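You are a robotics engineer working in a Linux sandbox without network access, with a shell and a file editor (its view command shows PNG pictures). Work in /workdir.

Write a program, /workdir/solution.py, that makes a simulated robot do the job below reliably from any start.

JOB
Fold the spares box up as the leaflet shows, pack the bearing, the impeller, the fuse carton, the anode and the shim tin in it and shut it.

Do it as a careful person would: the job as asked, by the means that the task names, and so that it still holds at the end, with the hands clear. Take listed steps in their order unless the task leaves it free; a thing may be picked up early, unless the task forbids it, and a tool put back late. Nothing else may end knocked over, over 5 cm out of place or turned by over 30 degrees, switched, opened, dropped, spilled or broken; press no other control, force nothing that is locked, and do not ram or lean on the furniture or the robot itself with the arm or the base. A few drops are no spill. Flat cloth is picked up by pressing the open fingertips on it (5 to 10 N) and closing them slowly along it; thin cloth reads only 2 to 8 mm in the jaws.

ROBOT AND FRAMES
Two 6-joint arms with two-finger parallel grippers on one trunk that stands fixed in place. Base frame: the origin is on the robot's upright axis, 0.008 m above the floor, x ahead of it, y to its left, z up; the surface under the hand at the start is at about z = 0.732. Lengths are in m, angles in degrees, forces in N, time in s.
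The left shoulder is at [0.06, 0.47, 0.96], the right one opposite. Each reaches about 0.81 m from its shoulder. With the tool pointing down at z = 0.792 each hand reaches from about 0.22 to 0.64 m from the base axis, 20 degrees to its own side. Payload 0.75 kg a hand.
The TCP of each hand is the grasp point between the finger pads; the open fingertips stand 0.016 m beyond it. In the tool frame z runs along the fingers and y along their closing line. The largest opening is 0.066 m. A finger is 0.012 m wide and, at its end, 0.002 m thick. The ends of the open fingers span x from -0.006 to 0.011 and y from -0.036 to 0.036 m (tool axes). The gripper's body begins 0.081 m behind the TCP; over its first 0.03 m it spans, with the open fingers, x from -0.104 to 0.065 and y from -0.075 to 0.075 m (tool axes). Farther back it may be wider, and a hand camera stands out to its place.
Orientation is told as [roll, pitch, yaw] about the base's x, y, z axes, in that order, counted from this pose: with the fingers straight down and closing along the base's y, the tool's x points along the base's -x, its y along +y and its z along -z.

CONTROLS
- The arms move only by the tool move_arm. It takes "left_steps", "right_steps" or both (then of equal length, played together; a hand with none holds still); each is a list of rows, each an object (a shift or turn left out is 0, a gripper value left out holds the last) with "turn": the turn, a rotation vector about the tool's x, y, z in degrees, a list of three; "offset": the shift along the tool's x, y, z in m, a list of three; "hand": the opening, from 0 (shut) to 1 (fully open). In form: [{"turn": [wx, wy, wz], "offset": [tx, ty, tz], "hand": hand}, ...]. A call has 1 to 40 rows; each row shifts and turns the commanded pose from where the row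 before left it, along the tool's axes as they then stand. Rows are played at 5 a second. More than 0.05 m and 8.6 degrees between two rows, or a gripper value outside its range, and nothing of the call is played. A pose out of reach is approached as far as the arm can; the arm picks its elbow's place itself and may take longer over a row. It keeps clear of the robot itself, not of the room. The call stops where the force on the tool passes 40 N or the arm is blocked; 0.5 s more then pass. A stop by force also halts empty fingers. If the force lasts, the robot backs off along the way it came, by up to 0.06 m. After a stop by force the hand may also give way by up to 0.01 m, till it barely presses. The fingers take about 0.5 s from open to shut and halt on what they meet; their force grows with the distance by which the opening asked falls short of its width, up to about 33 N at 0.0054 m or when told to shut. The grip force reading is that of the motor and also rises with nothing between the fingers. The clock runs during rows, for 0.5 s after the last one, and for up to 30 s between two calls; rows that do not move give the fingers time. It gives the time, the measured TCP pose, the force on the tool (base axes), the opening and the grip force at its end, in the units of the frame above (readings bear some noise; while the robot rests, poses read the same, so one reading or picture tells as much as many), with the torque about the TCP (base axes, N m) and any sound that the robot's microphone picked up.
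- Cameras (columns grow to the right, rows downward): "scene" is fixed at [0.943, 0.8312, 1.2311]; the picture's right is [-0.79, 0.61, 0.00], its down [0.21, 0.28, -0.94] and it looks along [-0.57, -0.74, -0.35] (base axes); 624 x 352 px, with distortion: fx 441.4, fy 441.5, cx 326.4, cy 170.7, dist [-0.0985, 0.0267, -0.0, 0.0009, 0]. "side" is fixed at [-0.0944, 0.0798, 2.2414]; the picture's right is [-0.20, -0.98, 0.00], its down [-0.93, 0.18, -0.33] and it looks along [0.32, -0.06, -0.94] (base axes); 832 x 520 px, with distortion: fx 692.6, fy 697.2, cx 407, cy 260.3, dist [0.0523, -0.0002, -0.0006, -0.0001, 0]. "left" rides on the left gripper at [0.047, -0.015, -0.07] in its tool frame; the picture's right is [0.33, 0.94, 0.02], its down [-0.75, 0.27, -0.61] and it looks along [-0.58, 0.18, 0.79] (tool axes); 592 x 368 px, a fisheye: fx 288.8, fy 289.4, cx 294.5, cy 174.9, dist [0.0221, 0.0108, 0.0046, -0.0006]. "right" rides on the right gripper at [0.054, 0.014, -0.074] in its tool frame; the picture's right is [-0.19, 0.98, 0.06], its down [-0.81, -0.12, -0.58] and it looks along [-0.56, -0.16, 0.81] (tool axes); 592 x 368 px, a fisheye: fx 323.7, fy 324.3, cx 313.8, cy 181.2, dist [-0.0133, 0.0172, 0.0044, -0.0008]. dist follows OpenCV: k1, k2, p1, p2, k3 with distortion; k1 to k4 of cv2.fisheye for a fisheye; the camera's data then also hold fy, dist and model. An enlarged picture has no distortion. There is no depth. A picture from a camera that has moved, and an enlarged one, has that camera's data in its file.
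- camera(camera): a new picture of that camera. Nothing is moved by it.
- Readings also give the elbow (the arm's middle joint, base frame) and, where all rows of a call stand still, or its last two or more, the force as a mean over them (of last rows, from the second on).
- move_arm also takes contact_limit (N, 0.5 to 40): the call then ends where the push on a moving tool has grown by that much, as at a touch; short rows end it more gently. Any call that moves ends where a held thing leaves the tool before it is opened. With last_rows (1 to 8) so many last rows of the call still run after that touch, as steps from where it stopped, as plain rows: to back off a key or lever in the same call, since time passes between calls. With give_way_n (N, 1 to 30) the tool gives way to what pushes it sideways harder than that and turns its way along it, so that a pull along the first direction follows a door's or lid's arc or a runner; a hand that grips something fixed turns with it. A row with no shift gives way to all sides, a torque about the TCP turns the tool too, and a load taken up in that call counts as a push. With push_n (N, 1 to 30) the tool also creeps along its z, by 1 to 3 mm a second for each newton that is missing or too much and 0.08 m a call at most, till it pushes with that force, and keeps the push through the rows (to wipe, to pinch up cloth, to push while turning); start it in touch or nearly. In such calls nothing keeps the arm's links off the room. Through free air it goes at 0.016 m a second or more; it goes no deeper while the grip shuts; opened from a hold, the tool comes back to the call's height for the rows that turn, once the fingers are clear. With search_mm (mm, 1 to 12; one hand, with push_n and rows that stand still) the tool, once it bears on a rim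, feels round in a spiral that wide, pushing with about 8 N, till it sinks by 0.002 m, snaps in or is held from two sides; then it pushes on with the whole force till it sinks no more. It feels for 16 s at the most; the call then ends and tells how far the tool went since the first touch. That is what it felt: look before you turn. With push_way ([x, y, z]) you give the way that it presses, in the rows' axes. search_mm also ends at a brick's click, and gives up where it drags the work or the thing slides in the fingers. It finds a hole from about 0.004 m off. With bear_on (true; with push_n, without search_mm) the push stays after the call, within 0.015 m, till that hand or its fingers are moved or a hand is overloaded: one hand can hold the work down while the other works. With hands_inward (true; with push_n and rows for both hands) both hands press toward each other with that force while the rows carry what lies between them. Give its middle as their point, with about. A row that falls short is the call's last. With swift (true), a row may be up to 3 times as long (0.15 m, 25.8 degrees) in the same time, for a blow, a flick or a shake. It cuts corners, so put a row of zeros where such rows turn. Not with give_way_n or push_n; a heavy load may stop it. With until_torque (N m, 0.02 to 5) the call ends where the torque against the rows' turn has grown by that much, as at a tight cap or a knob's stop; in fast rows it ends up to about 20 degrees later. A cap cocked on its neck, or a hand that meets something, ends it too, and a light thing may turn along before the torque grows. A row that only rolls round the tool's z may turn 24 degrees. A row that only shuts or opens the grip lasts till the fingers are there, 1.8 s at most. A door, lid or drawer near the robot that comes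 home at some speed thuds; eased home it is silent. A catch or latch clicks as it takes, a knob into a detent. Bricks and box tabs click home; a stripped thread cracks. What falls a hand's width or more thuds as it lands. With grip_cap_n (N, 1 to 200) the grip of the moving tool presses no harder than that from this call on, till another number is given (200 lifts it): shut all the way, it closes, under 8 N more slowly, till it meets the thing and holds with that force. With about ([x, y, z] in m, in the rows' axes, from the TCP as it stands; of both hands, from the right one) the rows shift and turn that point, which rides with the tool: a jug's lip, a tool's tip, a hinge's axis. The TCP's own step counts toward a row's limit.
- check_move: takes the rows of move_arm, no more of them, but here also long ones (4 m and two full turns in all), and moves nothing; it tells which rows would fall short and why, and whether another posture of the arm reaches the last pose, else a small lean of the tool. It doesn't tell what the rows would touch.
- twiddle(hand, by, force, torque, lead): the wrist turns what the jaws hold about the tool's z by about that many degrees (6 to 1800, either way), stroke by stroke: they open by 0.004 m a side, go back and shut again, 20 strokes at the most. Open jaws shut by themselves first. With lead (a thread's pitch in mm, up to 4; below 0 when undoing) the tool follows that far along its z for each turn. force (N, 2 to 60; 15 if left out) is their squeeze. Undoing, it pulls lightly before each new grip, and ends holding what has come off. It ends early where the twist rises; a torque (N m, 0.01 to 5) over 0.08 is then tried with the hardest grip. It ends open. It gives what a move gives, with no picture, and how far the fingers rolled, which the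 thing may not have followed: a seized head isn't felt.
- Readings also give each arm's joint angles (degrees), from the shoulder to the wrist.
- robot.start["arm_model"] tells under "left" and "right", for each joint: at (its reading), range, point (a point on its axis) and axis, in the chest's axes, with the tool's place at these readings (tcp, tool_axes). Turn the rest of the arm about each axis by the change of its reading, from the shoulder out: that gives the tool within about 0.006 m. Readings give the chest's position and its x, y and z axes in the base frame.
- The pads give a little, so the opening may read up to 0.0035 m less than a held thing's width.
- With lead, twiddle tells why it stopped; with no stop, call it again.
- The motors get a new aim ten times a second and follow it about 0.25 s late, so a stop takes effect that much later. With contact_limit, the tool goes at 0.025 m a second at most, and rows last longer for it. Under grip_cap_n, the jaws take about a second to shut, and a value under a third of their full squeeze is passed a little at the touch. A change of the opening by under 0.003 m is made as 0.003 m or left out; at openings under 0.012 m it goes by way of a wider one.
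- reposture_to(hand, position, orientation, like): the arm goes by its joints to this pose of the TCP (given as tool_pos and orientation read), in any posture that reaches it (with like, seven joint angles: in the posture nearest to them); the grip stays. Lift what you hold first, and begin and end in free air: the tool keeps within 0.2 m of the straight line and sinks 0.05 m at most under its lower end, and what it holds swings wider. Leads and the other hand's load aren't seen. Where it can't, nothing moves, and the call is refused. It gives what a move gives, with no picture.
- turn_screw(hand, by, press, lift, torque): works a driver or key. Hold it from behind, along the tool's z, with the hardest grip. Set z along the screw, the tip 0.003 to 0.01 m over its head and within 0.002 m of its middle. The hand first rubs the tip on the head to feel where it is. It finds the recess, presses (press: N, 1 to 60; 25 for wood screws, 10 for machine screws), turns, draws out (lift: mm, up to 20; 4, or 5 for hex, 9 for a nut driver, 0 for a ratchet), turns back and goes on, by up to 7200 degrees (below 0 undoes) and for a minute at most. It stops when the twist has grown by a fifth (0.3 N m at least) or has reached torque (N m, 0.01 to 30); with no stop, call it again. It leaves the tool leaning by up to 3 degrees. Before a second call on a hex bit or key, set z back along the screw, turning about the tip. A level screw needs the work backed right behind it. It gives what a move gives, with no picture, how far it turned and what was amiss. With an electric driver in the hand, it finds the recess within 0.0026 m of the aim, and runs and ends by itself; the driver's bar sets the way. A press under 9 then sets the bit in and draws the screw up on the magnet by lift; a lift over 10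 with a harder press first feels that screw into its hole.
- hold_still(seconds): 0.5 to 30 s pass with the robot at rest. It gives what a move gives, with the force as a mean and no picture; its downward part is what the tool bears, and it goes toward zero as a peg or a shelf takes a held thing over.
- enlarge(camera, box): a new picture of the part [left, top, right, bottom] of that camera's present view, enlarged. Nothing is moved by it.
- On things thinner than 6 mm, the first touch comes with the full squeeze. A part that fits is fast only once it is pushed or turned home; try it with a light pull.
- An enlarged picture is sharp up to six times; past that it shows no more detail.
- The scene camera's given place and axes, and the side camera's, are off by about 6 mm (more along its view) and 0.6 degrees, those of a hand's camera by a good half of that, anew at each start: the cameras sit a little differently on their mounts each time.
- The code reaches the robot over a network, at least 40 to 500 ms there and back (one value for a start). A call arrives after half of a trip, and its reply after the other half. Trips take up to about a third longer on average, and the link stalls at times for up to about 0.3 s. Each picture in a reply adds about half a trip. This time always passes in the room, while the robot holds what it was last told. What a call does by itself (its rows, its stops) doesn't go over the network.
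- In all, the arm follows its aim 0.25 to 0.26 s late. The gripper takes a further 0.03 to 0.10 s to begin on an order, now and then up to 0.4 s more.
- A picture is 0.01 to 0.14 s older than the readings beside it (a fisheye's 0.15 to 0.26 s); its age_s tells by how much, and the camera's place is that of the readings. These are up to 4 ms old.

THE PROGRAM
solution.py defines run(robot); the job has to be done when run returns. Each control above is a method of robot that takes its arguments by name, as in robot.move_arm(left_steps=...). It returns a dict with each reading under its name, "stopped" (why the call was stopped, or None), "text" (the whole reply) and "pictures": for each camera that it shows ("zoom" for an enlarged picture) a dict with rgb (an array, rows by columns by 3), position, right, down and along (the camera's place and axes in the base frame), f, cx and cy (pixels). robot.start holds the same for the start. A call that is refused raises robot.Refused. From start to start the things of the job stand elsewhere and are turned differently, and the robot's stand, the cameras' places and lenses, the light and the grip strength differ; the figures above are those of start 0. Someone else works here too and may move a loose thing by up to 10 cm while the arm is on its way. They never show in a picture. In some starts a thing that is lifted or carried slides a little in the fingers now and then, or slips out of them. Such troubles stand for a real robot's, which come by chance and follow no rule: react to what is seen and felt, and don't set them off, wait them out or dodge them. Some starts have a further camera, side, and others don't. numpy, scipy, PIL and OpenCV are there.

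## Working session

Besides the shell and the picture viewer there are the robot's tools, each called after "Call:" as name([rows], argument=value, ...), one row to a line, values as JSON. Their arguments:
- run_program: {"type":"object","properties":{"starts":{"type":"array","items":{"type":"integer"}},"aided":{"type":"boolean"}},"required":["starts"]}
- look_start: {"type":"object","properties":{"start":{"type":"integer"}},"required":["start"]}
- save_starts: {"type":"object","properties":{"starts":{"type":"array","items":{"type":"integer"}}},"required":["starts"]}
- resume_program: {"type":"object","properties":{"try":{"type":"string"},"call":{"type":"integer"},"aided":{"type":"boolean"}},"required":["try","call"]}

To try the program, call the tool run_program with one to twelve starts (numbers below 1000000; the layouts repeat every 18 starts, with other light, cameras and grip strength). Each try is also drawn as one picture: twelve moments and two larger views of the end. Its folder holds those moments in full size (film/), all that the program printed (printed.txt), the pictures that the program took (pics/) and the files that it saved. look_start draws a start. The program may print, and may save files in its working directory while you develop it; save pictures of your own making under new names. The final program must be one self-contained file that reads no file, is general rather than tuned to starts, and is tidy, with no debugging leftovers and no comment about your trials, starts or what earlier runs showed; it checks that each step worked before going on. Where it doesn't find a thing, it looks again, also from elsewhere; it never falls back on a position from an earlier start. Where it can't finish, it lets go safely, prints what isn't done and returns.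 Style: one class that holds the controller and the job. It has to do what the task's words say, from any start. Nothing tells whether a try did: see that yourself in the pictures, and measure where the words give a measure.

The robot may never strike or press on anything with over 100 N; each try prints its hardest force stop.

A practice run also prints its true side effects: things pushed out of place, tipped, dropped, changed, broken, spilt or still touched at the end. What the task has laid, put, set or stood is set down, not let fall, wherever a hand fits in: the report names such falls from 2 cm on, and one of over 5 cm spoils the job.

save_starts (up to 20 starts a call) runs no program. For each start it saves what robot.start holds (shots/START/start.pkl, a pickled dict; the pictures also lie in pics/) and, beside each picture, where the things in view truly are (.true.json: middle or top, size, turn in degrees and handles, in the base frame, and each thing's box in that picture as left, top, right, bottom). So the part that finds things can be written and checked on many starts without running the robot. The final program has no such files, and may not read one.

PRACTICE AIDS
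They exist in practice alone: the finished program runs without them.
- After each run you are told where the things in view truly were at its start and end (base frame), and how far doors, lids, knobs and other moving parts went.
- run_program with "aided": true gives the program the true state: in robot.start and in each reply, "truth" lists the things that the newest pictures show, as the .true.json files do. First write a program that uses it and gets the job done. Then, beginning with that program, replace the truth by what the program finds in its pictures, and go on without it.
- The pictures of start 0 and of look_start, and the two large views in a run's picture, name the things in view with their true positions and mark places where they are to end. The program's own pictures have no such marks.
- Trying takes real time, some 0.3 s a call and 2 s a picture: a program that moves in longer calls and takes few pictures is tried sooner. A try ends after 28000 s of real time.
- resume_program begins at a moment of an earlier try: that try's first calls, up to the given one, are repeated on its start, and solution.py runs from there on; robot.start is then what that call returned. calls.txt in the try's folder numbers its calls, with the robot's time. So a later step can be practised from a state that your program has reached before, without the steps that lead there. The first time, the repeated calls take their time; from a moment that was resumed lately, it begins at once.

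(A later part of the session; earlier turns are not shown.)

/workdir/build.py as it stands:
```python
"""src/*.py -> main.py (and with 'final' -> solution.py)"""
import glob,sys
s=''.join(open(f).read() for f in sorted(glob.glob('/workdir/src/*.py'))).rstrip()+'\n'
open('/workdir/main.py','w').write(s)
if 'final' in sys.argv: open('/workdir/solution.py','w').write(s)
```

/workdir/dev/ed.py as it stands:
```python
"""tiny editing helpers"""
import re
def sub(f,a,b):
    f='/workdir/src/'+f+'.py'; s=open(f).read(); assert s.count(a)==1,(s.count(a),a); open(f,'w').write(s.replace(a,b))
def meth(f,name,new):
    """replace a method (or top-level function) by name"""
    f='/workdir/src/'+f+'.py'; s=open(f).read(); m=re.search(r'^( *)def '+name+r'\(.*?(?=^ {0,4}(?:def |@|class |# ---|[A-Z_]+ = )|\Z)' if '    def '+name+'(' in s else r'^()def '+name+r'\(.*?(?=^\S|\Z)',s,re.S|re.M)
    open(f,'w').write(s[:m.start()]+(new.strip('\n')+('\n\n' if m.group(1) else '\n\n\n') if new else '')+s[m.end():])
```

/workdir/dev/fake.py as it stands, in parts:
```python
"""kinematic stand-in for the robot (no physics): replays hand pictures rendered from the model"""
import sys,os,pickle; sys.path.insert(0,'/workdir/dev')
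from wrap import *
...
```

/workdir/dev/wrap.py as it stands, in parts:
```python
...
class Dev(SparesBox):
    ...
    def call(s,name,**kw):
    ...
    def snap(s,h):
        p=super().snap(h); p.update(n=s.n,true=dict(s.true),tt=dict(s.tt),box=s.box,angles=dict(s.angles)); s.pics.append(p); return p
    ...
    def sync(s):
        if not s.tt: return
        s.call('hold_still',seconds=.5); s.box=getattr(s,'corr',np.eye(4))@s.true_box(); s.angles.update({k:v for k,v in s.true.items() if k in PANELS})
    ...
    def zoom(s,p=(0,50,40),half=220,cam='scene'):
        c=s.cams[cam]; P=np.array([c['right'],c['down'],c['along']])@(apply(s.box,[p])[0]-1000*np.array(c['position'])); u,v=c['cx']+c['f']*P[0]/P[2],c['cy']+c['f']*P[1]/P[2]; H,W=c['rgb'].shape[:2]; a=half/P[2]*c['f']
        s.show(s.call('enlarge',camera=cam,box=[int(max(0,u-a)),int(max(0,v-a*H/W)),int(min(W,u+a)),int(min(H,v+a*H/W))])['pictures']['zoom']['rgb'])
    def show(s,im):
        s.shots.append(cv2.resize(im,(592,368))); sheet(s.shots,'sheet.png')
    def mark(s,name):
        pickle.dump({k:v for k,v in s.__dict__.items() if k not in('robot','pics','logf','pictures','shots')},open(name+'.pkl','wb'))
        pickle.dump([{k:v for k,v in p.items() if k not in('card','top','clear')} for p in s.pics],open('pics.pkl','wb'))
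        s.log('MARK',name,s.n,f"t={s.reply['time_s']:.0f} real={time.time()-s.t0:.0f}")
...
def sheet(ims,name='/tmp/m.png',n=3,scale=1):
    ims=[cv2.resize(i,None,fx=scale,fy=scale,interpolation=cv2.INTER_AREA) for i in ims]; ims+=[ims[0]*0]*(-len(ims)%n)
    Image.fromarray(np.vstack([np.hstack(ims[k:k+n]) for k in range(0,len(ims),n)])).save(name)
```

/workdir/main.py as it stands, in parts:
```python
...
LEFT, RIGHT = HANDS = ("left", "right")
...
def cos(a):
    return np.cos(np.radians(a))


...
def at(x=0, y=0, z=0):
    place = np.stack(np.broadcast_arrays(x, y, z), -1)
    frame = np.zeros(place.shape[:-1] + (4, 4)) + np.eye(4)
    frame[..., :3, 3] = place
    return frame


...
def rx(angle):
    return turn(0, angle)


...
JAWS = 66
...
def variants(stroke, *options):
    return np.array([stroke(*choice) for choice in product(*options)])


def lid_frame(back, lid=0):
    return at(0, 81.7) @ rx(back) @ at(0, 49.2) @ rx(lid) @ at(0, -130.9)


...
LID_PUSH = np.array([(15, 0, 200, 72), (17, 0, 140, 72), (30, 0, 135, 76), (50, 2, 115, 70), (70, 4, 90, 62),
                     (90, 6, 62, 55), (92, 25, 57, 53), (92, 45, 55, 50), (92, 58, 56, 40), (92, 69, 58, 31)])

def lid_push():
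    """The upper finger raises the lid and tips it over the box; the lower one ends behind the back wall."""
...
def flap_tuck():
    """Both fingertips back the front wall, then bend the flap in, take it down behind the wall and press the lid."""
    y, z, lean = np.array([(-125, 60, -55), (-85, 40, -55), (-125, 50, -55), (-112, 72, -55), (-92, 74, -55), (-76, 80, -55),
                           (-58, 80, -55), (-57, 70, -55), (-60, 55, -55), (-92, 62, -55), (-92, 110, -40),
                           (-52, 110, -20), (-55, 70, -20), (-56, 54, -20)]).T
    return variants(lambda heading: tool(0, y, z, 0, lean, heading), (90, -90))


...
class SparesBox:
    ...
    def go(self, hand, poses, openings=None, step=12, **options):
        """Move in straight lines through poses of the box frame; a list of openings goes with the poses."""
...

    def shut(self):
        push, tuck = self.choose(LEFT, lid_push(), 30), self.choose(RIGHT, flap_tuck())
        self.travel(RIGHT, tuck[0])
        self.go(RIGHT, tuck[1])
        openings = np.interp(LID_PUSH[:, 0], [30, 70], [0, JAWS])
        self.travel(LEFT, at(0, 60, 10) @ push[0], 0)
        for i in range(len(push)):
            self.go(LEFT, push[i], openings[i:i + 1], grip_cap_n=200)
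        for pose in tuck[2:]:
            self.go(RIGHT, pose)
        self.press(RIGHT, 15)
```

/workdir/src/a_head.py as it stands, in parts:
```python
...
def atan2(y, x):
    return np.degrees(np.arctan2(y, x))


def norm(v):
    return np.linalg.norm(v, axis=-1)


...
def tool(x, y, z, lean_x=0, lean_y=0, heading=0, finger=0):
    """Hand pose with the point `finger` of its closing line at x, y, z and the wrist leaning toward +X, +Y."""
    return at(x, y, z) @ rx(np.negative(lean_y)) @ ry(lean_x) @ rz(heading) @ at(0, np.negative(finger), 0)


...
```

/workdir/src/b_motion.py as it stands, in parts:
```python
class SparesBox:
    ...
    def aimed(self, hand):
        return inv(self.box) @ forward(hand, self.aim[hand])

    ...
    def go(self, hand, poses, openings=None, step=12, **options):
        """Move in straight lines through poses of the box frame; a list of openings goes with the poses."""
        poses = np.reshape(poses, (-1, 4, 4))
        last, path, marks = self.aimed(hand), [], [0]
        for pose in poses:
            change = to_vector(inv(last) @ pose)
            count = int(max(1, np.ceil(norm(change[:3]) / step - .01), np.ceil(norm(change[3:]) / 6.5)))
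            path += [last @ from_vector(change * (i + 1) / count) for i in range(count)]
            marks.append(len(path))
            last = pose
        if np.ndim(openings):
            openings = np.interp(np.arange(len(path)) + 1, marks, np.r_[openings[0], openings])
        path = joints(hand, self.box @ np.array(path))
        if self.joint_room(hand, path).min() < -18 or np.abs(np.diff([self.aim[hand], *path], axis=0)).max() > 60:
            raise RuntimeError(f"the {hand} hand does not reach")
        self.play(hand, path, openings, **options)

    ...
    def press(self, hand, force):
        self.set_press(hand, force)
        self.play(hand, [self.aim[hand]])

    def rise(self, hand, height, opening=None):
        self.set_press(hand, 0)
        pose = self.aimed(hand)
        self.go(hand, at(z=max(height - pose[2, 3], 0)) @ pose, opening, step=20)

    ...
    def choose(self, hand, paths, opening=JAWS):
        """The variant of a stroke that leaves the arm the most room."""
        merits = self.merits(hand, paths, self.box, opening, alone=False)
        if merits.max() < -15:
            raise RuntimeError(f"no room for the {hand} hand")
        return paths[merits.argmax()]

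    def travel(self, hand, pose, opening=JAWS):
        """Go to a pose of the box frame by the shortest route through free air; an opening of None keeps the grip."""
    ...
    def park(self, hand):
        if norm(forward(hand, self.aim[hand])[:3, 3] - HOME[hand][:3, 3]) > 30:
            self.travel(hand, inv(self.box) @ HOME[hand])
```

Call:
resume_program(try="053_start9", call=349, aided=true)

```text
start 9: the program ran to its end; ended at 820 s after 96 calls; force stops 0; side effects: sb box lid is still touched; picture: runs/056_start9/film.png
truly, at the start (base frame, m): spares box middle [0.381, -0.103, 0.743], turned 21.0 degrees; bearing middle [0.384, -0.399, 0.752], turned 77.0 degrees; spares box inside top [0.38, -0.101, 0.744], turned 21.0 degrees; impeller middle [0.495, -0.364, 0.752], turned 123.0 degrees; fuse carton middle [0.675, -0.428, 0.751], turned -122.0 degrees; anode middle [0.54, 0.221, 0.751], turned 127.0 degrees; shim tin middle [0.339, 0.292, 0.752], turned -120.0 degrees; spares box lid middle [0.308, 0.091, 0.743], turned to 0.0 degrees (shut 90.0, open 0.0); spares box back wall middle [0.343, -0.003, 0.743], turned to -0.0 degrees (shut 90.0, open 0.0); spares box inner wall middle [0.438, -0.254, 0.743], turned to -0.0 degrees (shut 90.0, open 0.0); spares box right lid wing middle [0.411, 0.133, 0.743], turned to 0.0 degrees (shut 90.0, open 0.0); spares box wall top middle [0.428, -0.228, 0.743], turned to -0.0 degrees (shut 90.0, open 0.0); spares box left front ear middle [0.305, -0.246, 0.743], turned to -0.0 degrees (shut 90.0, open 0.0); spares box right back ear middle [0.457, 0.039, 0.743], turned to 0.0 degrees (shut 90.0, open 0.0); spares box front wall middle [0.418, -0.202, 0.743], turned to -0.0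 degrees (shut 90.0, open 0.0); spares box lid flap middle [0.274, 0.182, 0.743], turned to 0.0 degrees (shut 90.0, open 0.0)
truly, at the end (base frame, m): spares box middle [0.366, -0.031, 0.743], turned 2.0 degrees; bearing middle [0.312, 0.004, 0.755], turned -46.0 degrees; spares box inside top [0.366, -0.03, 0.744], turned 2.0 degrees; impeller middle [0.414, -0.068, 0.755], turned 135.0 degrees; fuse carton middle [0.739, -0.438, 0.751], turned -114.0 degrees; anode middle [0.316, -0.055, 0.754], turned 43.0 degrees; shim tin middle [0.517, -0.011, 0.763], turned 140.0 degrees; spares box lid middle [0.364, 0.024, 0.854], turned to 51.7 degrees (shut 90.0, open 0.0); spares box lid flap middle [0.366, -0.037, 0.915], turned to 63.8 degrees (shut 90.0, open 0.0); spares box wall top middle [0.368, -0.11, 0.793], turned to 81.1 degrees (shut 90.0, open 0.0); spares box back wall middle [0.363, 0.058, 0.766], turned to 71.2 degrees (shut 90.0, open 0.0); spares box left lid wing middle [0.272, 0.004, 0.846], turned to 88.1 degrees (shut 90.0, open 0.0); spares box right lid wing middle [0.456, 0.009, 0.846], turned to 92.8 degrees (shut 90.0, open 0.0); spares box inner wall middle [0.368, -0.106, 0.769], turned to 97.9 degrees (shut 90.0, open 0.0); spares box front wall middle [0.368, -0.113, 0.768], turned to 89.5 degrees (shut 90.0, open 0.0); spares box left back ear middle [0.294, 0.045, 0.768], turned to 88.9 degrees (shut 90.0, open 0.0)
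truly, parts that move: spares box lid turns from 90 (shut) to 0 (open) degrees: 0 at the start, 0 to 74.2 on the way, 51.7 at the end; spares box back wall turns from 90 (shut) to 0 (open) degrees: -0 at the start, -0 to 90.6 on the way, 71.2 at the end; spares box inner wall turns from 90 (shut) to 0 (open) degrees: -0 at the start, -0 to 98 on the way, 97.9 at the end; spares box right lid wing turns from 90 (shut) to 0 (open) degrees: 0 at the start, 0 to 93.1 on the way, 92.8 at the end; spares box wall top turns from 90 (shut) to 0 (open) degrees: -0 at the start, -0 to 81.1 on the way, 81.1 at the end; spares box left front ear turns from 90 (shut) to 0 (open) degrees: -0 at the start, -0 to 90.4 on the way, 89.6 at the end; spares box right back ear turns from 90 (shut) to 0 (open) degrees: 0 at the start, 0 to 123.9 on the way, 89.4 at the end; spares box front wall turns from 90 (shut) to 0 (open) degrees: -0 at the start, -0 to 90.5 on the way, 89.5 at the end
```

```bash
cd /workdir && sed -n '19,110p' runs/056_start9/log.txt | cut -c1-100 | grep -v 'travel\|rise' | sed 's/ @-\?0,-\?0,-\?0,-\?0//; s/pack\///; s/shut\///; s/  */ /g'; python3 -c "
from PIL import Image
im=Image.open('/workdir/runs/056_start9/sheet.png'); im.resize((im.width*3//4,im.height*3//4)).save('/tmp/m.png')"
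```

```text
370 r go [ 49 -32 5] w41 N13 P6 
371 r grip [ 49 -32 4] w49 N0 P4 @0,-2,0,-0
372 r go [ 50 -32 71] w49 N0 P-7 @0,-2,0,-0
374 r go [ 370 -366 6] w60 N0 P4 @0,-2,0,-0
375 r grip [ 368 -367 2] w0 N0 P4 @0,-2,0,-0
379 r go [ 436 -383 26] w66 N0 P14 @0,-2,0,-0
380 r grip [ 437 -384 21] w0 N1 P8 @0,-2,0,-0
384 r go [ 443 -366 26] w66 N0 P13 @0,-2,0,-0
385 r grip [ 444 -368 21] w0 N3 P8 @0,-2,0,-0
391 l go [138 258 3] w52 N0 P5 bw6 @-9,-17,0,-0
392 l grip [136 258 1] w30 N23 P5 bw12 @-9,-18,0,-0
393 l go [136 257 31] w30 N23 P-9 @-9,-18,0,-0
395 l go [-49 -32 5] w30 N23 P5 @-9,-18,0,-0
396 l grip [-49 -32 4] w37 N0 P6 @-10,-16,0,-0
397 l go [-50 -32 71] w37 N0 P-6 @-10,-16,0,-0
400 l go [-70 297 5] w66 N0 P6 fl44 l-0 bw0 @-7,-40,0,-0
401 l grip [-73 296 1] w42 N13 P5 fl46 l3 @-7,-42,0,1
402 l go [-73 295 35] w42 N13 P-9 bw3 @-7,-42,0,1
405 l go [47 38 2] w18 N0 P1 fbe90 fs92 @-3,-37,0,3 stopped in row 6 (left hand): the held thi
406 r go [ -9 -394 269] w66 N0 P-3 fbe114 @0,-24,0,9
407 l go [47 37 2] w2 N13 P-1 fbe124 @-1,-20,0,11
408 l grip [48 38 2] w10 N0 P-1 fbe120 @-1,-20,0,11
409 l go [52 36 86] w10 N0 P-8 fbe93 @-1,-21,0,11
MARK a 413 t=769 real=160
416 r go [ 0 -86 40] w66 N0 P5 
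418 l go [ 0 324 62] w0 N24 P3 
419 l go [ 1 267 53] w0 N24 P9 fl53 @-0,-4,0,-0
420 l go [ 0 244 90] w0 N24 P-11 l10 @-0,-3,0,-0
421 l go [ -1 193 111] w33 N0 P-8 l12 @-0,-3,0,-0
422 l go [ 1 143 102] w66 N0 P4 l16 bw58 @-0,-3,0,-0
423 l go [ 0 99 84] w66 N0 P5 bw78 @-0,-3,0,-0
424 l go [ 0 78 74] w66 N0 P5 bw90 @-0,-3,0,-0
425 l go [ 1 64 66] w66 N0 P6 l35 @-0,-3,0,-0
426 l go [ 1 58 60] w66 N0 P6 l51 @-0,-3,0,-0
427 l go [ 1 55 56] w66 N0 P4 l62 @-0,-3,0,-0
428 r go [ 0 -124 51] w66 N0 P-10 @-0,-3,0,-0
429 r go [ 1 -112 73] w66 N0 P-7 @-0,-3,0,-0
430 r go [ 0 -92 74] w66 N0 P6 @-0,-3,0,-0
431 r go [ 1 -81 77] w66 N0 P-8 fl56 @-0,-3,0,-0
432 r go [ 2 -66 73] w66 N0 P2 fl85 l57 @2,-6,0,-0
433 r go [ 2 -60 68] w66 N0 P6 fl96 @2,-6,0,-0
434 r go [ 1 -61 55] w66 N0 P4 fl73 l60 @2,-6,0,-0
435 r go [ 0 -92 64] w66 N0 P-8 fl53 @2,-6,0,-0
436 r go [ 1 -97 104] w66 N1 P-10 fl34 @2,-6,0,-0
437 r go [ 3 -61 103] w66 N0 P-4 fl120 l46 @5,-16,0,-1
438 r go [ 5 -62 71] w66 N0 P10 bw84 l66 fbe90 nbe89 @6,-12,0,-0
439 r go [ 4 -61 53] w66 N0 P8 fl112 l72 @6,-2,0,-0
440 r press [ 2 -62 44] w66 N0 P12 fl110 l74 @5,0,0,-0
MARK b 441 t=815 real=252
442 l go [ -1 75 103] w66 N0 P-5 @5,0,0,-0
```

View /tmp/m.png

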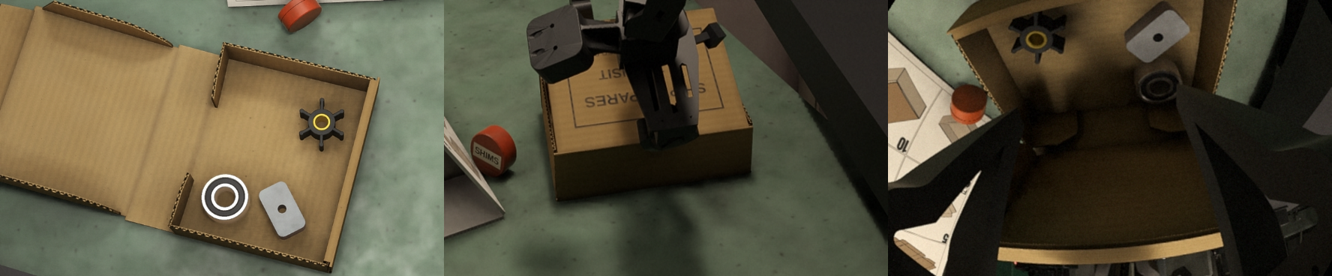

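```bash
cd /workdir
python3 - <<'E'
import sys; sys.path.insert(0,'/workdir/dev')
from ed import *
sub('a_strokes','(92, 58, 56, 40), (92, 69, 58, 31)])','(92, 60, 56, 39), (92, 77, 59, 23),\n                     (92, 91, 60, 10)])')
meth('e_job','shut','''
    def shut(self):
        push, tuck = self.choose(LEFT, lid_push(), 30), self.choose(RIGHT, flap_tuck())
        self.travel(RIGHT, tuck[0])
        self.go(RIGHT, tuck[1])
        openings = np.interp(LID_PUSH[:, 0], [30, 70], [0, JAWS])
        self.travel(LEFT, at(0, 60, 10) @ push[0], 0)
        self.go(LEFT, push[:-1], openings[:-1], grip_cap_n=200)
        self.go(RIGHT, tuck[2:6])
        self.go(RIGHT, tuck[6])
        self.go(LEFT, push[-1])
        for pose in tuck[7:]:
            self.go(RIGHT, pose)
        self.press(RIGHT, 15)
''')
E
python3 build.py; cat > solution.py <<'E'
import sys; sys.path.insert(0,'/workdir/dev')
from wrap import *
def run(robot):
    s=Dev(robot,'/workdir/runs/056_start9/a.pkl'); s.reply=robot.start
    try:
        s.shut(); s.mark('b')
        s.go(LEFT,at(0,20,50)@s.aimed(LEFT)); s.rise(RIGHT,120); s.park(LEFT); s.call('hold_still',seconds=10); s.sync(); s.zoom((0,0,30),150); s.travel(RIGHT,tool(0,-110,100,0,-20,90)); s.show(s.snap(RIGHT)['rgb']); print(s.true)
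    except RuntimeError as e: print(e); s.zoom(); s.show(s.snap(RIGHT)['rgb'])
E
python3 dev/fake.py
```

```text
{'back wall': 5.0, 'flap': 45.9, 'near back ear': 91.4, 'far back ear': 92.9, 'near side': 88.8, 'far side': 91.5, 'inner wall': 98.0, 'front wall': 89.5, 'wall top': 81.1, 'near front ear': 89.6, 'lid': 4.9, 'far wing': 93.0, 'near wing': 88.2, 'far front ear': 89.6}
```

Call:
resume_program(try="056_start9", call=413, aided=true)

```text
start 9: the program ran to its end; ended at 832 s after 25 calls; force stops 0; side effects: none; picture: runs/057_start9/film.png
truly, at the start (base frame, m): spares box middle [0.381, -0.103, 0.743], turned 21.0 degrees; bearing middle [0.384, -0.399, 0.752], turned 77.0 degrees; spares box inside top [0.38, -0.101, 0.744], turned 21.0 degrees; impeller middle [0.495, -0.364, 0.752], turned 123.0 degrees; fuse carton middle [0.675, -0.428, 0.751], turned -122.0 degrees; anode middle [0.54, 0.221, 0.751], turned 127.0 degrees; shim tin middle [0.339, 0.292, 0.752], turned -120.0 degrees; spares box lid middle [0.308, 0.091, 0.743], turned to 0.0 degrees (shut 90.0, open 0.0); spares box back wall middle [0.343, -0.003, 0.743], turned to -0.0 degrees (shut 90.0, open 0.0); spares box inner wall middle [0.438, -0.254, 0.743], turned to -0.0 degrees (shut 90.0, open 0.0); spares box right lid wing middle [0.411, 0.133, 0.743], turned to 0.0 degrees (shut 90.0, open 0.0); spares box wall top middle [0.428, -0.228, 0.743], turned to -0.0 degrees (shut 90.0, open 0.0); spares box left front ear middle [0.305, -0.246, 0.743], turned to -0.0 degrees (shut 90.0, open 0.0); spares box right back ear middle [0.457, 0.039, 0.743], turned to 0.0 degrees (shut 90.0, open 0.0); spares box front wall middle [0.418, -0.202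, 0.743], turned to -0.0 degrees (shut 90.0, open 0.0); spares box lid flap middle [0.274, 0.182, 0.743], turned to 0.0 degrees (shut 90.0, open 0.0)
truly, at the end (base frame, m): spares box middle [0.362, -0.028, 0.743], turned 2.0 degrees; bearing middle [0.308, 0.008, 0.755], turned -45.0 degrees; spares box inside top [0.362, -0.026, 0.744], turned 2.0 degrees; impeller middle [0.41, -0.063, 0.755], turned 136.0 degrees; fuse carton middle [0.739, -0.438, 0.751], turned -114.0 degrees; anode middle [0.313, -0.05, 0.754], turned 44.0 degrees; shim tin middle [0.517, -0.011, 0.763], turned 140.0 degrees; spares box wall top middle [0.365, -0.106, 0.793], turned to 81.9 degrees (shut 90.0, open 0.0); spares box front wall middle [0.365, -0.11, 0.768], turned to 89.5 degrees (shut 90.0, open 0.0); spares box inner wall middle [0.364, -0.103, 0.769], turned to 97.2 degrees (shut 90.0, open 0.0); spares box left front ear middle [0.297, -0.109, 0.768], turned to 89.6 degrees (shut 90.0, open 0.0); spares box right side middle [0.458, -0.025, 0.768], turned to 91.5 degrees (shut 90.0, open 0.0); spares box left side middle [0.265, -0.032, 0.768], turned to 89.2 degrees (shut 90.0, open 0.0); spares box lid middle [0.358, 0.07, 0.855], turned to 52.4 degrees (shut 90.0, open 0.0); spares box lid flap middle [0.359, 0.051, 0.95], turned to -0.3 degrees (shut 90.0, open 0.0); spares box right lid wing middle [0.45, 0.054, 0.854], turned to 92.9 degrees (shut 90.0, open 0.0)
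truly, parts that move: spares box lid turns from 90 (shut) to 0 (open) degrees: 0 at the start, 0 to 91 on the way, 52.4 at the end; spares box back wall turns from 90 (shut) to 0 (open) degrees: -0 at the start, -0 to 90.6 on the way, 84.9 at the end; spares box inner wall turns from 90 (shut) to 0 (open) degrees: -0 at the start, -0 to 98 on the way, 97.2 at the end; spares box right lid wing turns from 90 (shut) to 0 (open) degrees: 0 at the start, 0 to 93.1 on the way, 92.9 at the end; spares box wall top turns from 90 (shut) to 0 (open) degrees: -0 at the start, -0 to 81.9 on the way, 81.9 at the end; spares box left front ear turns from 90 (shut) to 0 (open) degrees: -0 at the start, -0 to 89.6 on the way, 89.6 at the end; spares box right back ear turns from 90 (shut) to 0 (open) degrees: 0 at the start, 0 to 123.9 on the way, 90 at the end; spares box front wall turns from 90 (shut) to 0 (open) degrees: -0 at the start, -0 to 89.5 on the way, 89.5 at the end
{'back wall': 84.9, 'flap': -0.3, 'near back ear': 89.2, 'far back ear': 90.0, 'near side': 89.2, 'far side': 91.5, 'inner wall': 97.2, 'front wall': 89.5, 'wall top': 81.9, 'near front ear': 89.6, 'lid': 52.4, 'far wing': 92.9, 'near wing': 88.2, 'far front ear': 89.6}
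```

```bash
cd /workdir && cut -c1-120 runs/057_start9/log.txt | grep -v 'travel' | sed 's/ @-\?0,-\?0,-\?0,-\?0//; s/pack\///; s/shut\///; s/  */ /g'
```

```text
416 r go [ 0 -86 40] w66 N0 P5 
418 l go [ 1 72 70] w66 N0 P6 bw91 l26 @-0,-3,0,-0
419 l go [ 1 54 53] w66 N0 P4 fl53 l71 @-0,-3,0,-0
420 r go [ 3 -78 81] w66 N0 P-7 fl68 l73 @-0,-3,0,-0
421 r go [ 5 -65 77] w66 N0 P5 bw86 l80 fbe90 nbe89 @1,4,0,-0
422 l go [ 2 51 48] w66 N0 P6 fl46 bw90 l85 @1,5,0,-0
423 r go [ 2 -57 70] w66 N0 P6 @1,5,0,-0
424 r go [ 3 -57 62] w66 N0 P10 fl20 l88 @1,5,0,-0
425 r go [ 0 -91 63] w66 N0 P-8 fl24 @1,5,0,-0
426 r go [ 3 -92 110] w66 N0 P-7 @1,5,0,-0
427 r go [ -1 -52 110] w66 N0 P-0 @1,5,0,-0
428 r go [ 0 -55 69] w66 N0 P5 @1,5,0,-0
429 r go [ 1 -54 58] w66 N0 P11 fl16 @1,5,0,-0
430 r press [ 0 -53 56] w66 N0 P18 fl-9 l90 @1,5,0,-0
MARK b 430 t=809 real=77
431 l go [-1 74 92] w66 N0 P-4 fl-39 @1,5,0,-0
432 r rise/go [ 0 -56 120] w66 N0 P-8 fl-4 l72 bw85 @1,5,0,-0
```

```bash
cd /workdir && python3 - <<'E'
import sys; sys.path.insert(0,'/workdir/dev')
from ed import *
sub('a_strokes','(92, 77, 59, 23)','(92, 73, 58, 27)')
sub('a_strokes','''(-112, 72, -55), (-92, 74, -55), (-76, 80, -55),
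                           (-58, 80, -55), (-57, 70, -55),''','''(-118, 88, -55), (-92, 88, -55), (-76, 83, -55),
                           (-58, 82, -55), (-57, 70, -55),''')
E
python3 build.py
```

```text
(no output)
```

Call:
resume_program(try="056_start9", call=413, aided=true)

```text
start 9: the program ran to its end; ended at 832 s after 25 calls; force stops 0; side effects: none; picture: runs/058_start9/film.png
truly, at the start (base frame, m): spares box middle [0.381, -0.103, 0.743], turned 21.0 degrees; bearing middle [0.384, -0.399, 0.752], turned 77.0 degrees; spares box inside top [0.38, -0.101, 0.744], turned 21.0 degrees; impeller middle [0.495, -0.364, 0.752], turned 123.0 degrees; fuse carton middle [0.675, -0.428, 0.751], turned -122.0 degrees; anode middle [0.54, 0.221, 0.751], turned 127.0 degrees; shim tin middle [0.339, 0.292, 0.752], turned -120.0 degrees; spares box lid middle [0.308, 0.091, 0.743], turned to 0.0 degrees (shut 90.0, open 0.0); spares box back wall middle [0.343, -0.003, 0.743], turned to -0.0 degrees (shut 90.0, open 0.0); spares box inner wall middle [0.438, -0.254, 0.743], turned to -0.0 degrees (shut 90.0, open 0.0); spares box right lid wing middle [0.411, 0.133, 0.743], turned to 0.0 degrees (shut 90.0, open 0.0); spares box wall top middle [0.428, -0.228, 0.743], turned to -0.0 degrees (shut 90.0, open 0.0); spares box left front ear middle [0.305, -0.246, 0.743], turned to -0.0 degrees (shut 90.0, open 0.0); spares box right back ear middle [0.457, 0.039, 0.743], turned to 0.0 degrees (shut 90.0, open 0.0); spares box front wall middle [0.418, -0.202, 0.743], turned to -0.0 degrees (shut 90.0, open 0.0); spares box lid flap middle [0.274, 0.182, 0.743], turned to 0.0 degrees (shut 90.0, open 0.0)
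truly, at the end (base frame, m): spares box middle [0.361, -0.028, 0.743], turned 2.0 degrees; bearing middle [0.307, 0.008, 0.755], turned -45.0 degrees; spares box inside top [0.361, -0.026, 0.744], turned 2.0 degrees; impeller middle [0.409, -0.064, 0.755], turned 136.0 degrees; fuse carton middle [0.739, -0.438, 0.751], turned -114.0 degrees; anode middle [0.312, -0.051, 0.754], turned 44.0 degrees; shim tin middle [0.517, -0.011, 0.763], turned 140.0 degrees; spares box wall top middle [0.364, -0.106, 0.793], turned to 81.6 degrees (shut 90.0, open 0.0); spares box front wall middle [0.364, -0.109, 0.768], turned to 89.5 degrees (shut 90.0, open 0.0); spares box inner wall middle [0.364, -0.102, 0.769], turned to 97.5 degrees (shut 90.0, open 0.0); spares box right front ear middle [0.43, -0.104, 0.767], turned to 89.6 degrees (shut 90.0, open 0.0); spares box right side middle [0.457, -0.024, 0.768], turned to 91.5 degrees (shut 90.0, open 0.0); spares box left side middle [0.264, -0.031, 0.768], turned to 89.1 degrees (shut 90.0, open 0.0); spares box lid middle [0.357, 0.07, 0.855], turned to 52.3 degrees (shut 90.0, open 0.0); spares box lid flap middle [0.358, 0.051, 0.95], turned to -0.5 degrees (shut 90.0, open 0.0); spares box right lid wing middle [0.449, 0.055, 0.855], turned to 92.8 degrees (shut 90.0, open 0.0)
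truly, parts that move: spares box lid turns from 90 (shut) to 0 (open) degrees: 0 at the start, 0 to 90.8 on the way, 52.3 at the end; spares box back wall turns from 90 (shut) to 0 (open) degrees: -0 at the start, -0 to 90.6 on the way, 84.9 at the end; spares box inner wall turns from 90 (shut) to 0 (open) degrees: -0 at the start, -0 to 98 on the way, 97.5 at the end; spares box right lid wing turns from 90 (shut) to 0 (open) degrees: 0 at the start, 0 to 93 on the way, 92.8 at the end; spares box wall top turns from 90 (shut) to 0 (open) degrees: -0 at the start, -0 to 81.6 on the way, 81.6 at the end; spares box left front ear turns from 90 (shut) to 0 (open) degrees: -0 at the start, -0 to 89.6 on the way, 89.6 at the end; spares box right back ear turns from 90 (shut) to 0 (open) degrees: 0 at the start, 0 to 92.9 on the way, 90 at the end; spares box front wall turns from 90 (shut) to 0 (open) degrees: -0 at the start, -0 to 89.5 on the way, 89.5 at the end
{'back wall': 84.9, 'flap': -0.5, 'near back ear': 89.2, 'far back ear': 90.0, 'near side': 89.1, 'far side': 91.5, 'inner wall': 97.5, 'front wall': 89.5, 'wall top': 81.6, 'near front ear': 89.6, 'lid': 52.3, 'far wing': 92.8, 'near wing': 88.2, 'far front ear': 89.6}
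```

```bash
cd /workdir && cat > dev/lg <<'E'
#!/bin/bash
# lg RUN START [from to]
sed -n "${3:-1},${4:-9999}p" /workdir/runs/$(printf %03d $1)_start$2/log.txt | grep -v 'travel\(/anchor\)\? \[[^]]*\] w[0-9]* N[-0-9]* P[-0-9]*  @[-0-9,]*$' | cut -c1-${W:-125} | sed 's/ @-\?0,-\?0,-\?0,-\?0//; s/  */ /g; s/\[ /[/; s/\/go / /; s/stopped in row.*held.*/(lost)/'
E
chmod +x dev/lg; dev/lg 58 9
```

```text
416 r shut [1 -85 40] w66 N0 P5 
418 l shut [1 72 70] w66 N1 P8 bw91 l26 @-0,-2,0,-0
419 l shut [1 54 54] w66 N0 P5 fl53 l67 @-0,-2,0,-0
420 r shut [2 -79 83] w66 N0 P5 fl78 @-0,-2,0,-0
421 r shut [4 -63 81] w66 N0 P6 fl82 bw86 l78 fbe89 nbe89 @0,4,0,-0
422 l shut [2 52 48] w66 N0 P5 fl43 bw90 l85 @0,5,0,-0
423 r shut [2 -58 70] w66 N0 P6 @0,5,0,-0
424 r shut [2 -58 63] w66 N0 P11 fl20 l87 @0,5,0,-0
425 r shut [0 -91 63] w66 N0 P-10 fl23 @0,5,0,-0
426 r shut [2 -92 111] w66 N0 P-6 @0,5,0,-0
427 r shut [-1 -52 110] w66 N0 P1 @0,5,0,-0
428 r shut [0 -55 69] w66 N0 P5 @0,5,0,-0
429 r shut [1 -54 58] w66 N0 P12 fl16 @0,5,0,-0
430 r shut/press [1 -54 56] w66 N0 P19 fl-8 l90 @0,5,0,-0
MARK b 430 t=810 real=82
431 l go [0 74 92] w66 N0 P-4 fl-38 @0,5,0,-0
432 r rise [1 -56 120] w66 N0 P-8 fl-5 l72 bw85 @0,5,0,-0
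437 r travel [1 -109 101] w66 N0 P6 l52 fl-0
```

```bash
cd /workdir
python3 - <<'E'
import sys; sys.path.insert(0,'/workdir/dev')
from ed import *
sub('a_strokes','(92, 60, 56, 39), (92, 73, 58, 27),\n                     (92, 91, 60, 10)])','(92, 62, 56, 37)])')
meth('a_strokes','flap_tuck','''
# Slope of the lid, angle of the flap, the lower finger's place on it, and an allowance for the arm's give.
FLAP_TUCK = np.array([(44, 45, 29, 0), (32, 48, 29, 0), (22, 53, 29, 0), (22, 65, 29, 2), (22, 80, 29, 5), (21, 95, 29, 9),
                      (19, 104, 29, 12), (15, 104, 29, 12), (10.5, 102, 29, 12), (10, 65, 29, 4), (8, 30, 40, 0),
                      (4, 5, 40, 0), (0, -8, 40, 0)])


def flap_tuck():
    """With a fingertip on either side of the flap's crease, the jaws bend it in and take it down behind the front wall.

    The openings are given as well.
    """
    slope, angle, lever, give = FLAP_TUCK.T
    crease = at(0, give) @ lid_frame(88, 92 - slope) @ at(0, 283.8)
    upper, lower = (crease @ at(0, -20, -1.5))[:, :3, 3], (crease @ rx(angle) @ at(0, lever, -1.5))[:, :3, 3]
    openings, lean = norm(upper - lower), -atan2(*(upper - lower).T[:0:-1])
    return variants(lambda heading: tool(*upper.T, 0, lean, heading, openings / 2 * cos(heading)), (0, 180)), openings
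''')
meth('e_job','shut','''
    def shut(self):
        push = self.choose(LEFT, lid_push(), 30)
        back = self.choose(RIGHT, variants(lambda heading: tool(0, [-135, -85], [60, 40], 0, -55, heading), (90, -90)))
        self.travel(RIGHT, back[0])
        self.go(RIGHT, back[1])
        self.travel(LEFT, at(0, 60, 10) @ push[0], 0)
        self.go(LEFT, push, np.interp(LID_PUSH[:, 0], [30, 70], [0, JAWS]), grip_cap_n=200)
        self.go(RIGHT, back[0], step=20)
        self.angles.update({"back wall": 90, "lid": 57})
        tuck, openings = flap_tuck()
        tuck = self.choose(RIGHT, tuck, 45)
        self.travel(RIGHT, tuck[0], openings[0])
        for pose, opening in zip(tuck[1:], openings[1:]):
            self.go(RIGHT, pose, opening, step=6, grip_cap_n=200)
        self.press(RIGHT, 15)
''')
sub('b_motion','np.r_[openings[0], openings])','np.r_[self.opening(hand), openings])')
sub('e_job','pose, opening, step=6, grip','pose, [opening], step=6, grip')
E
python3 build.py; python3 dev/fake.py >/dev/null; grep -c . /tmp/dry/log.txt
```

```text
27
```

Call:
resume_program(try="056_start9", call=413, aided=true)

```text
start 9: the program ran to its end; ended at 849 s after 30 calls; force stops 0; side effects: none; picture: runs/059_start9/film.png
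truly, at the start (base frame, m): spares box middle [0.381, -0.103, 0.743], turned 21.0 degrees; bearing middle [0.384, -0.399, 0.752], turned 77.0 degrees; spares box inside top [0.38, -0.101, 0.744], turned 21.0 degrees; impeller middle [0.495, -0.364, 0.752], turned 123.0 degrees; fuse carton middle [0.675, -0.428, 0.751], turned -122.0 degrees; anode middle [0.54, 0.221, 0.751], turned 127.0 degrees; shim tin middle [0.339, 0.292, 0.752], turned -120.0 degrees; spares box lid middle [0.308, 0.091, 0.743], turned to 0.0 degrees (shut 90.0, open 0.0); spares box back wall middle [0.343, -0.003, 0.743], turned to -0.0 degrees (shut 90.0, open 0.0); spares box inner wall middle [0.438, -0.254, 0.743], turned to -0.0 degrees (shut 90.0, open 0.0); spares box right lid wing middle [0.411, 0.133, 0.743], turned to 0.0 degrees (shut 90.0, open 0.0); spares box wall top middle [0.428, -0.228, 0.743], turned to -0.0 degrees (shut 90.0, open 0.0); spares box left front ear middle [0.305, -0.246, 0.743], turned to -0.0 degrees (shut 90.0, open 0.0); spares box right back ear middle [0.457, 0.039, 0.743], turned to 0.0 degrees (shut 90.0, open 0.0); spares box front wall middle [0.418, -0.202, 0.743], turned to -0.0 degrees (shut 90.0, open 0.0); spares box lid flap middle [0.274, 0.182, 0.743], turned to 0.0 degrees (shut 90.0, open 0.0)
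truly, at the end (base frame, m): spares box middle [0.361, -0.03, 0.743], turned 2.0 degrees; bearing middle [0.307, 0.005, 0.755], turned -45.0 degrees; spares box inside top [0.361, -0.029, 0.744], turned 2.0 degrees; impeller middle [0.409, -0.065, 0.755], turned 136.0 degrees; fuse carton middle [0.739, -0.438, 0.751], turned -114.0 degrees; anode middle [0.312, -0.053, 0.754], turned 44.0 degrees; shim tin middle [0.517, -0.011, 0.763], turned 140.0 degrees; spares box wall top middle [0.364, -0.109, 0.793], turned to 81.5 degrees (shut 90.0, open 0.0); spares box front wall middle [0.364, -0.112, 0.768], turned to 89.5 degrees (shut 90.0, open 0.0); spares box inner wall middle [0.364, -0.105, 0.769], turned to 97.7 degrees (shut 90.0, open 0.0); spares box lid flap middle [0.364, -0.101, 0.765], turned to 84.7 degrees (shut 90.0, open 0.0); spares box left front ear middle [0.297, -0.111, 0.768], turned to 89.6 degrees (shut 90.0, open 0.0); spares box right front ear middle [0.431, -0.106, 0.767], turned to 89.6 degrees (shut 90.0, open 0.0); spares box lid middle [0.361, -0.023, 0.789], turned to 94.9 degrees (shut 90.0, open 0.0); spares box left lid wing middle [0.268, -0.029, 0.77], turned to 88.2 degrees (shut 90.0, open 0.0); spares box left side middle [0.264, -0.034, 0.768], turned to 89.7 degrees (shut 90.0, open 0.0)
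truly, parts that move: spares box lid turns from 90 (shut) to 0 (open) degrees: 0 at the start, 0 to 94.9 on the way, 94.9 at the end; spares box back wall turns from 90 (shut) to 0 (open) degrees: -0 at the start, -0 to 90.6 on the way, 87.6 at the end; spares box inner wall turns from 90 (shut) to 0 (open) degrees: -0 at the start, -0 to 98 on the way, 97.7 at the end; spares box right lid wing turns from 90 (shut) to 0 (open) degrees: 0 at the start, 0 to 93 on the way, 92.4 at the end; spares box wall top turns from 90 (shut) to 0 (open) degrees: -0 at the start, -0 to 81.5 on the way, 81.5 at the end; spares box left front ear turns from 90 (shut) to 0 (open) degrees: -0 at the start, -0 to 89.6 on the way, 89.6 at the end; spares box right back ear turns from 90 (shut) to 0 (open) degrees: 0 at the start, 0 to 92.9 on the way, 89.5 at the end; spares box front wall turns from 90 (shut) to 0 (open) degrees: -0 at the start, -0 to 89.5 on the way, 89.5 at the end
{'back wall': 87.6, 'flap': 84.7, 'near back ear': 89.7, 'far back ear': 89.5, 'near side': 89.7, 'far side': 91.5, 'inner wall': 97.7, 'front wall': 89.5, 'wall top': 81.5, 'near front ear': 89.6, 'lid': 94.9, 'far wing': 92.4, 'near wing': 88.2, 'far front ear': 89.6}
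```

```bash
cd /workdir && dev/lg 59 9
```

```text
416 r shut [0 -85 41] w66 N0 P5 
418 l shut [1 72 70] w66 N0 P6 bw91 l26 @-0,-2,0,-0
419 l shut [1 56 58] w66 N0 P6 l56 fl53 @-0,-2,0,-0
420 r shut [0 -134 61] w66 N0 P-9 @-0,-2,0,-0
423 r shut [0 -52 123] w47 N0 P-1 @-0,-2,0,-0
424 r shut [1 -62 99] w47 N0 P-2 fl57 l66 @-0,-2,0,-0
425 r shut [0 -58 96] w43 N0 P-3 fl65 bw86 l72 @-0,-2,0,-0
426 r shut [1 -54 93] w40 N1 P-2 fl77 fbe91 nbe89
427 r shut [2 -47 87] w36 N1 P6 fl93 @0,2,0,-0
428 r shut [1 -44 83] w31 N1 P4 fl107 l76 @0,3,0,-0
429 r shut [2 -45 73] w32 N2 P6 l79 @0,3,0,-0
430 r shut [2 -47 64] w32 N2 P7 l83 @0,3,0,-0
431 r shut [0 -60 69] w44 N0 P-6 fl92 @0,3,0,-0
432 r shut [0 -74 66] w59 N1 P3 l84 @0,3,0,-0
433 r shut [0 -78 62] w59 N0 P2 fl90 l88 @0,3,0,-0
434 r shut [1 -78 55] w59 N0 P2 fl87 l92 @0,3,0,-0
435 r shut/press [0 -79 49] w59 N0 P7 fl85 l94 @0,3,0,-0
MARK b 435 t=824 real=131
436 l go [-2 78 107] w66 N0 P-6 @0,3,0,-0
437 r rise [0 -78 120] w59 N0 P-7 @0,3,0,-0
```

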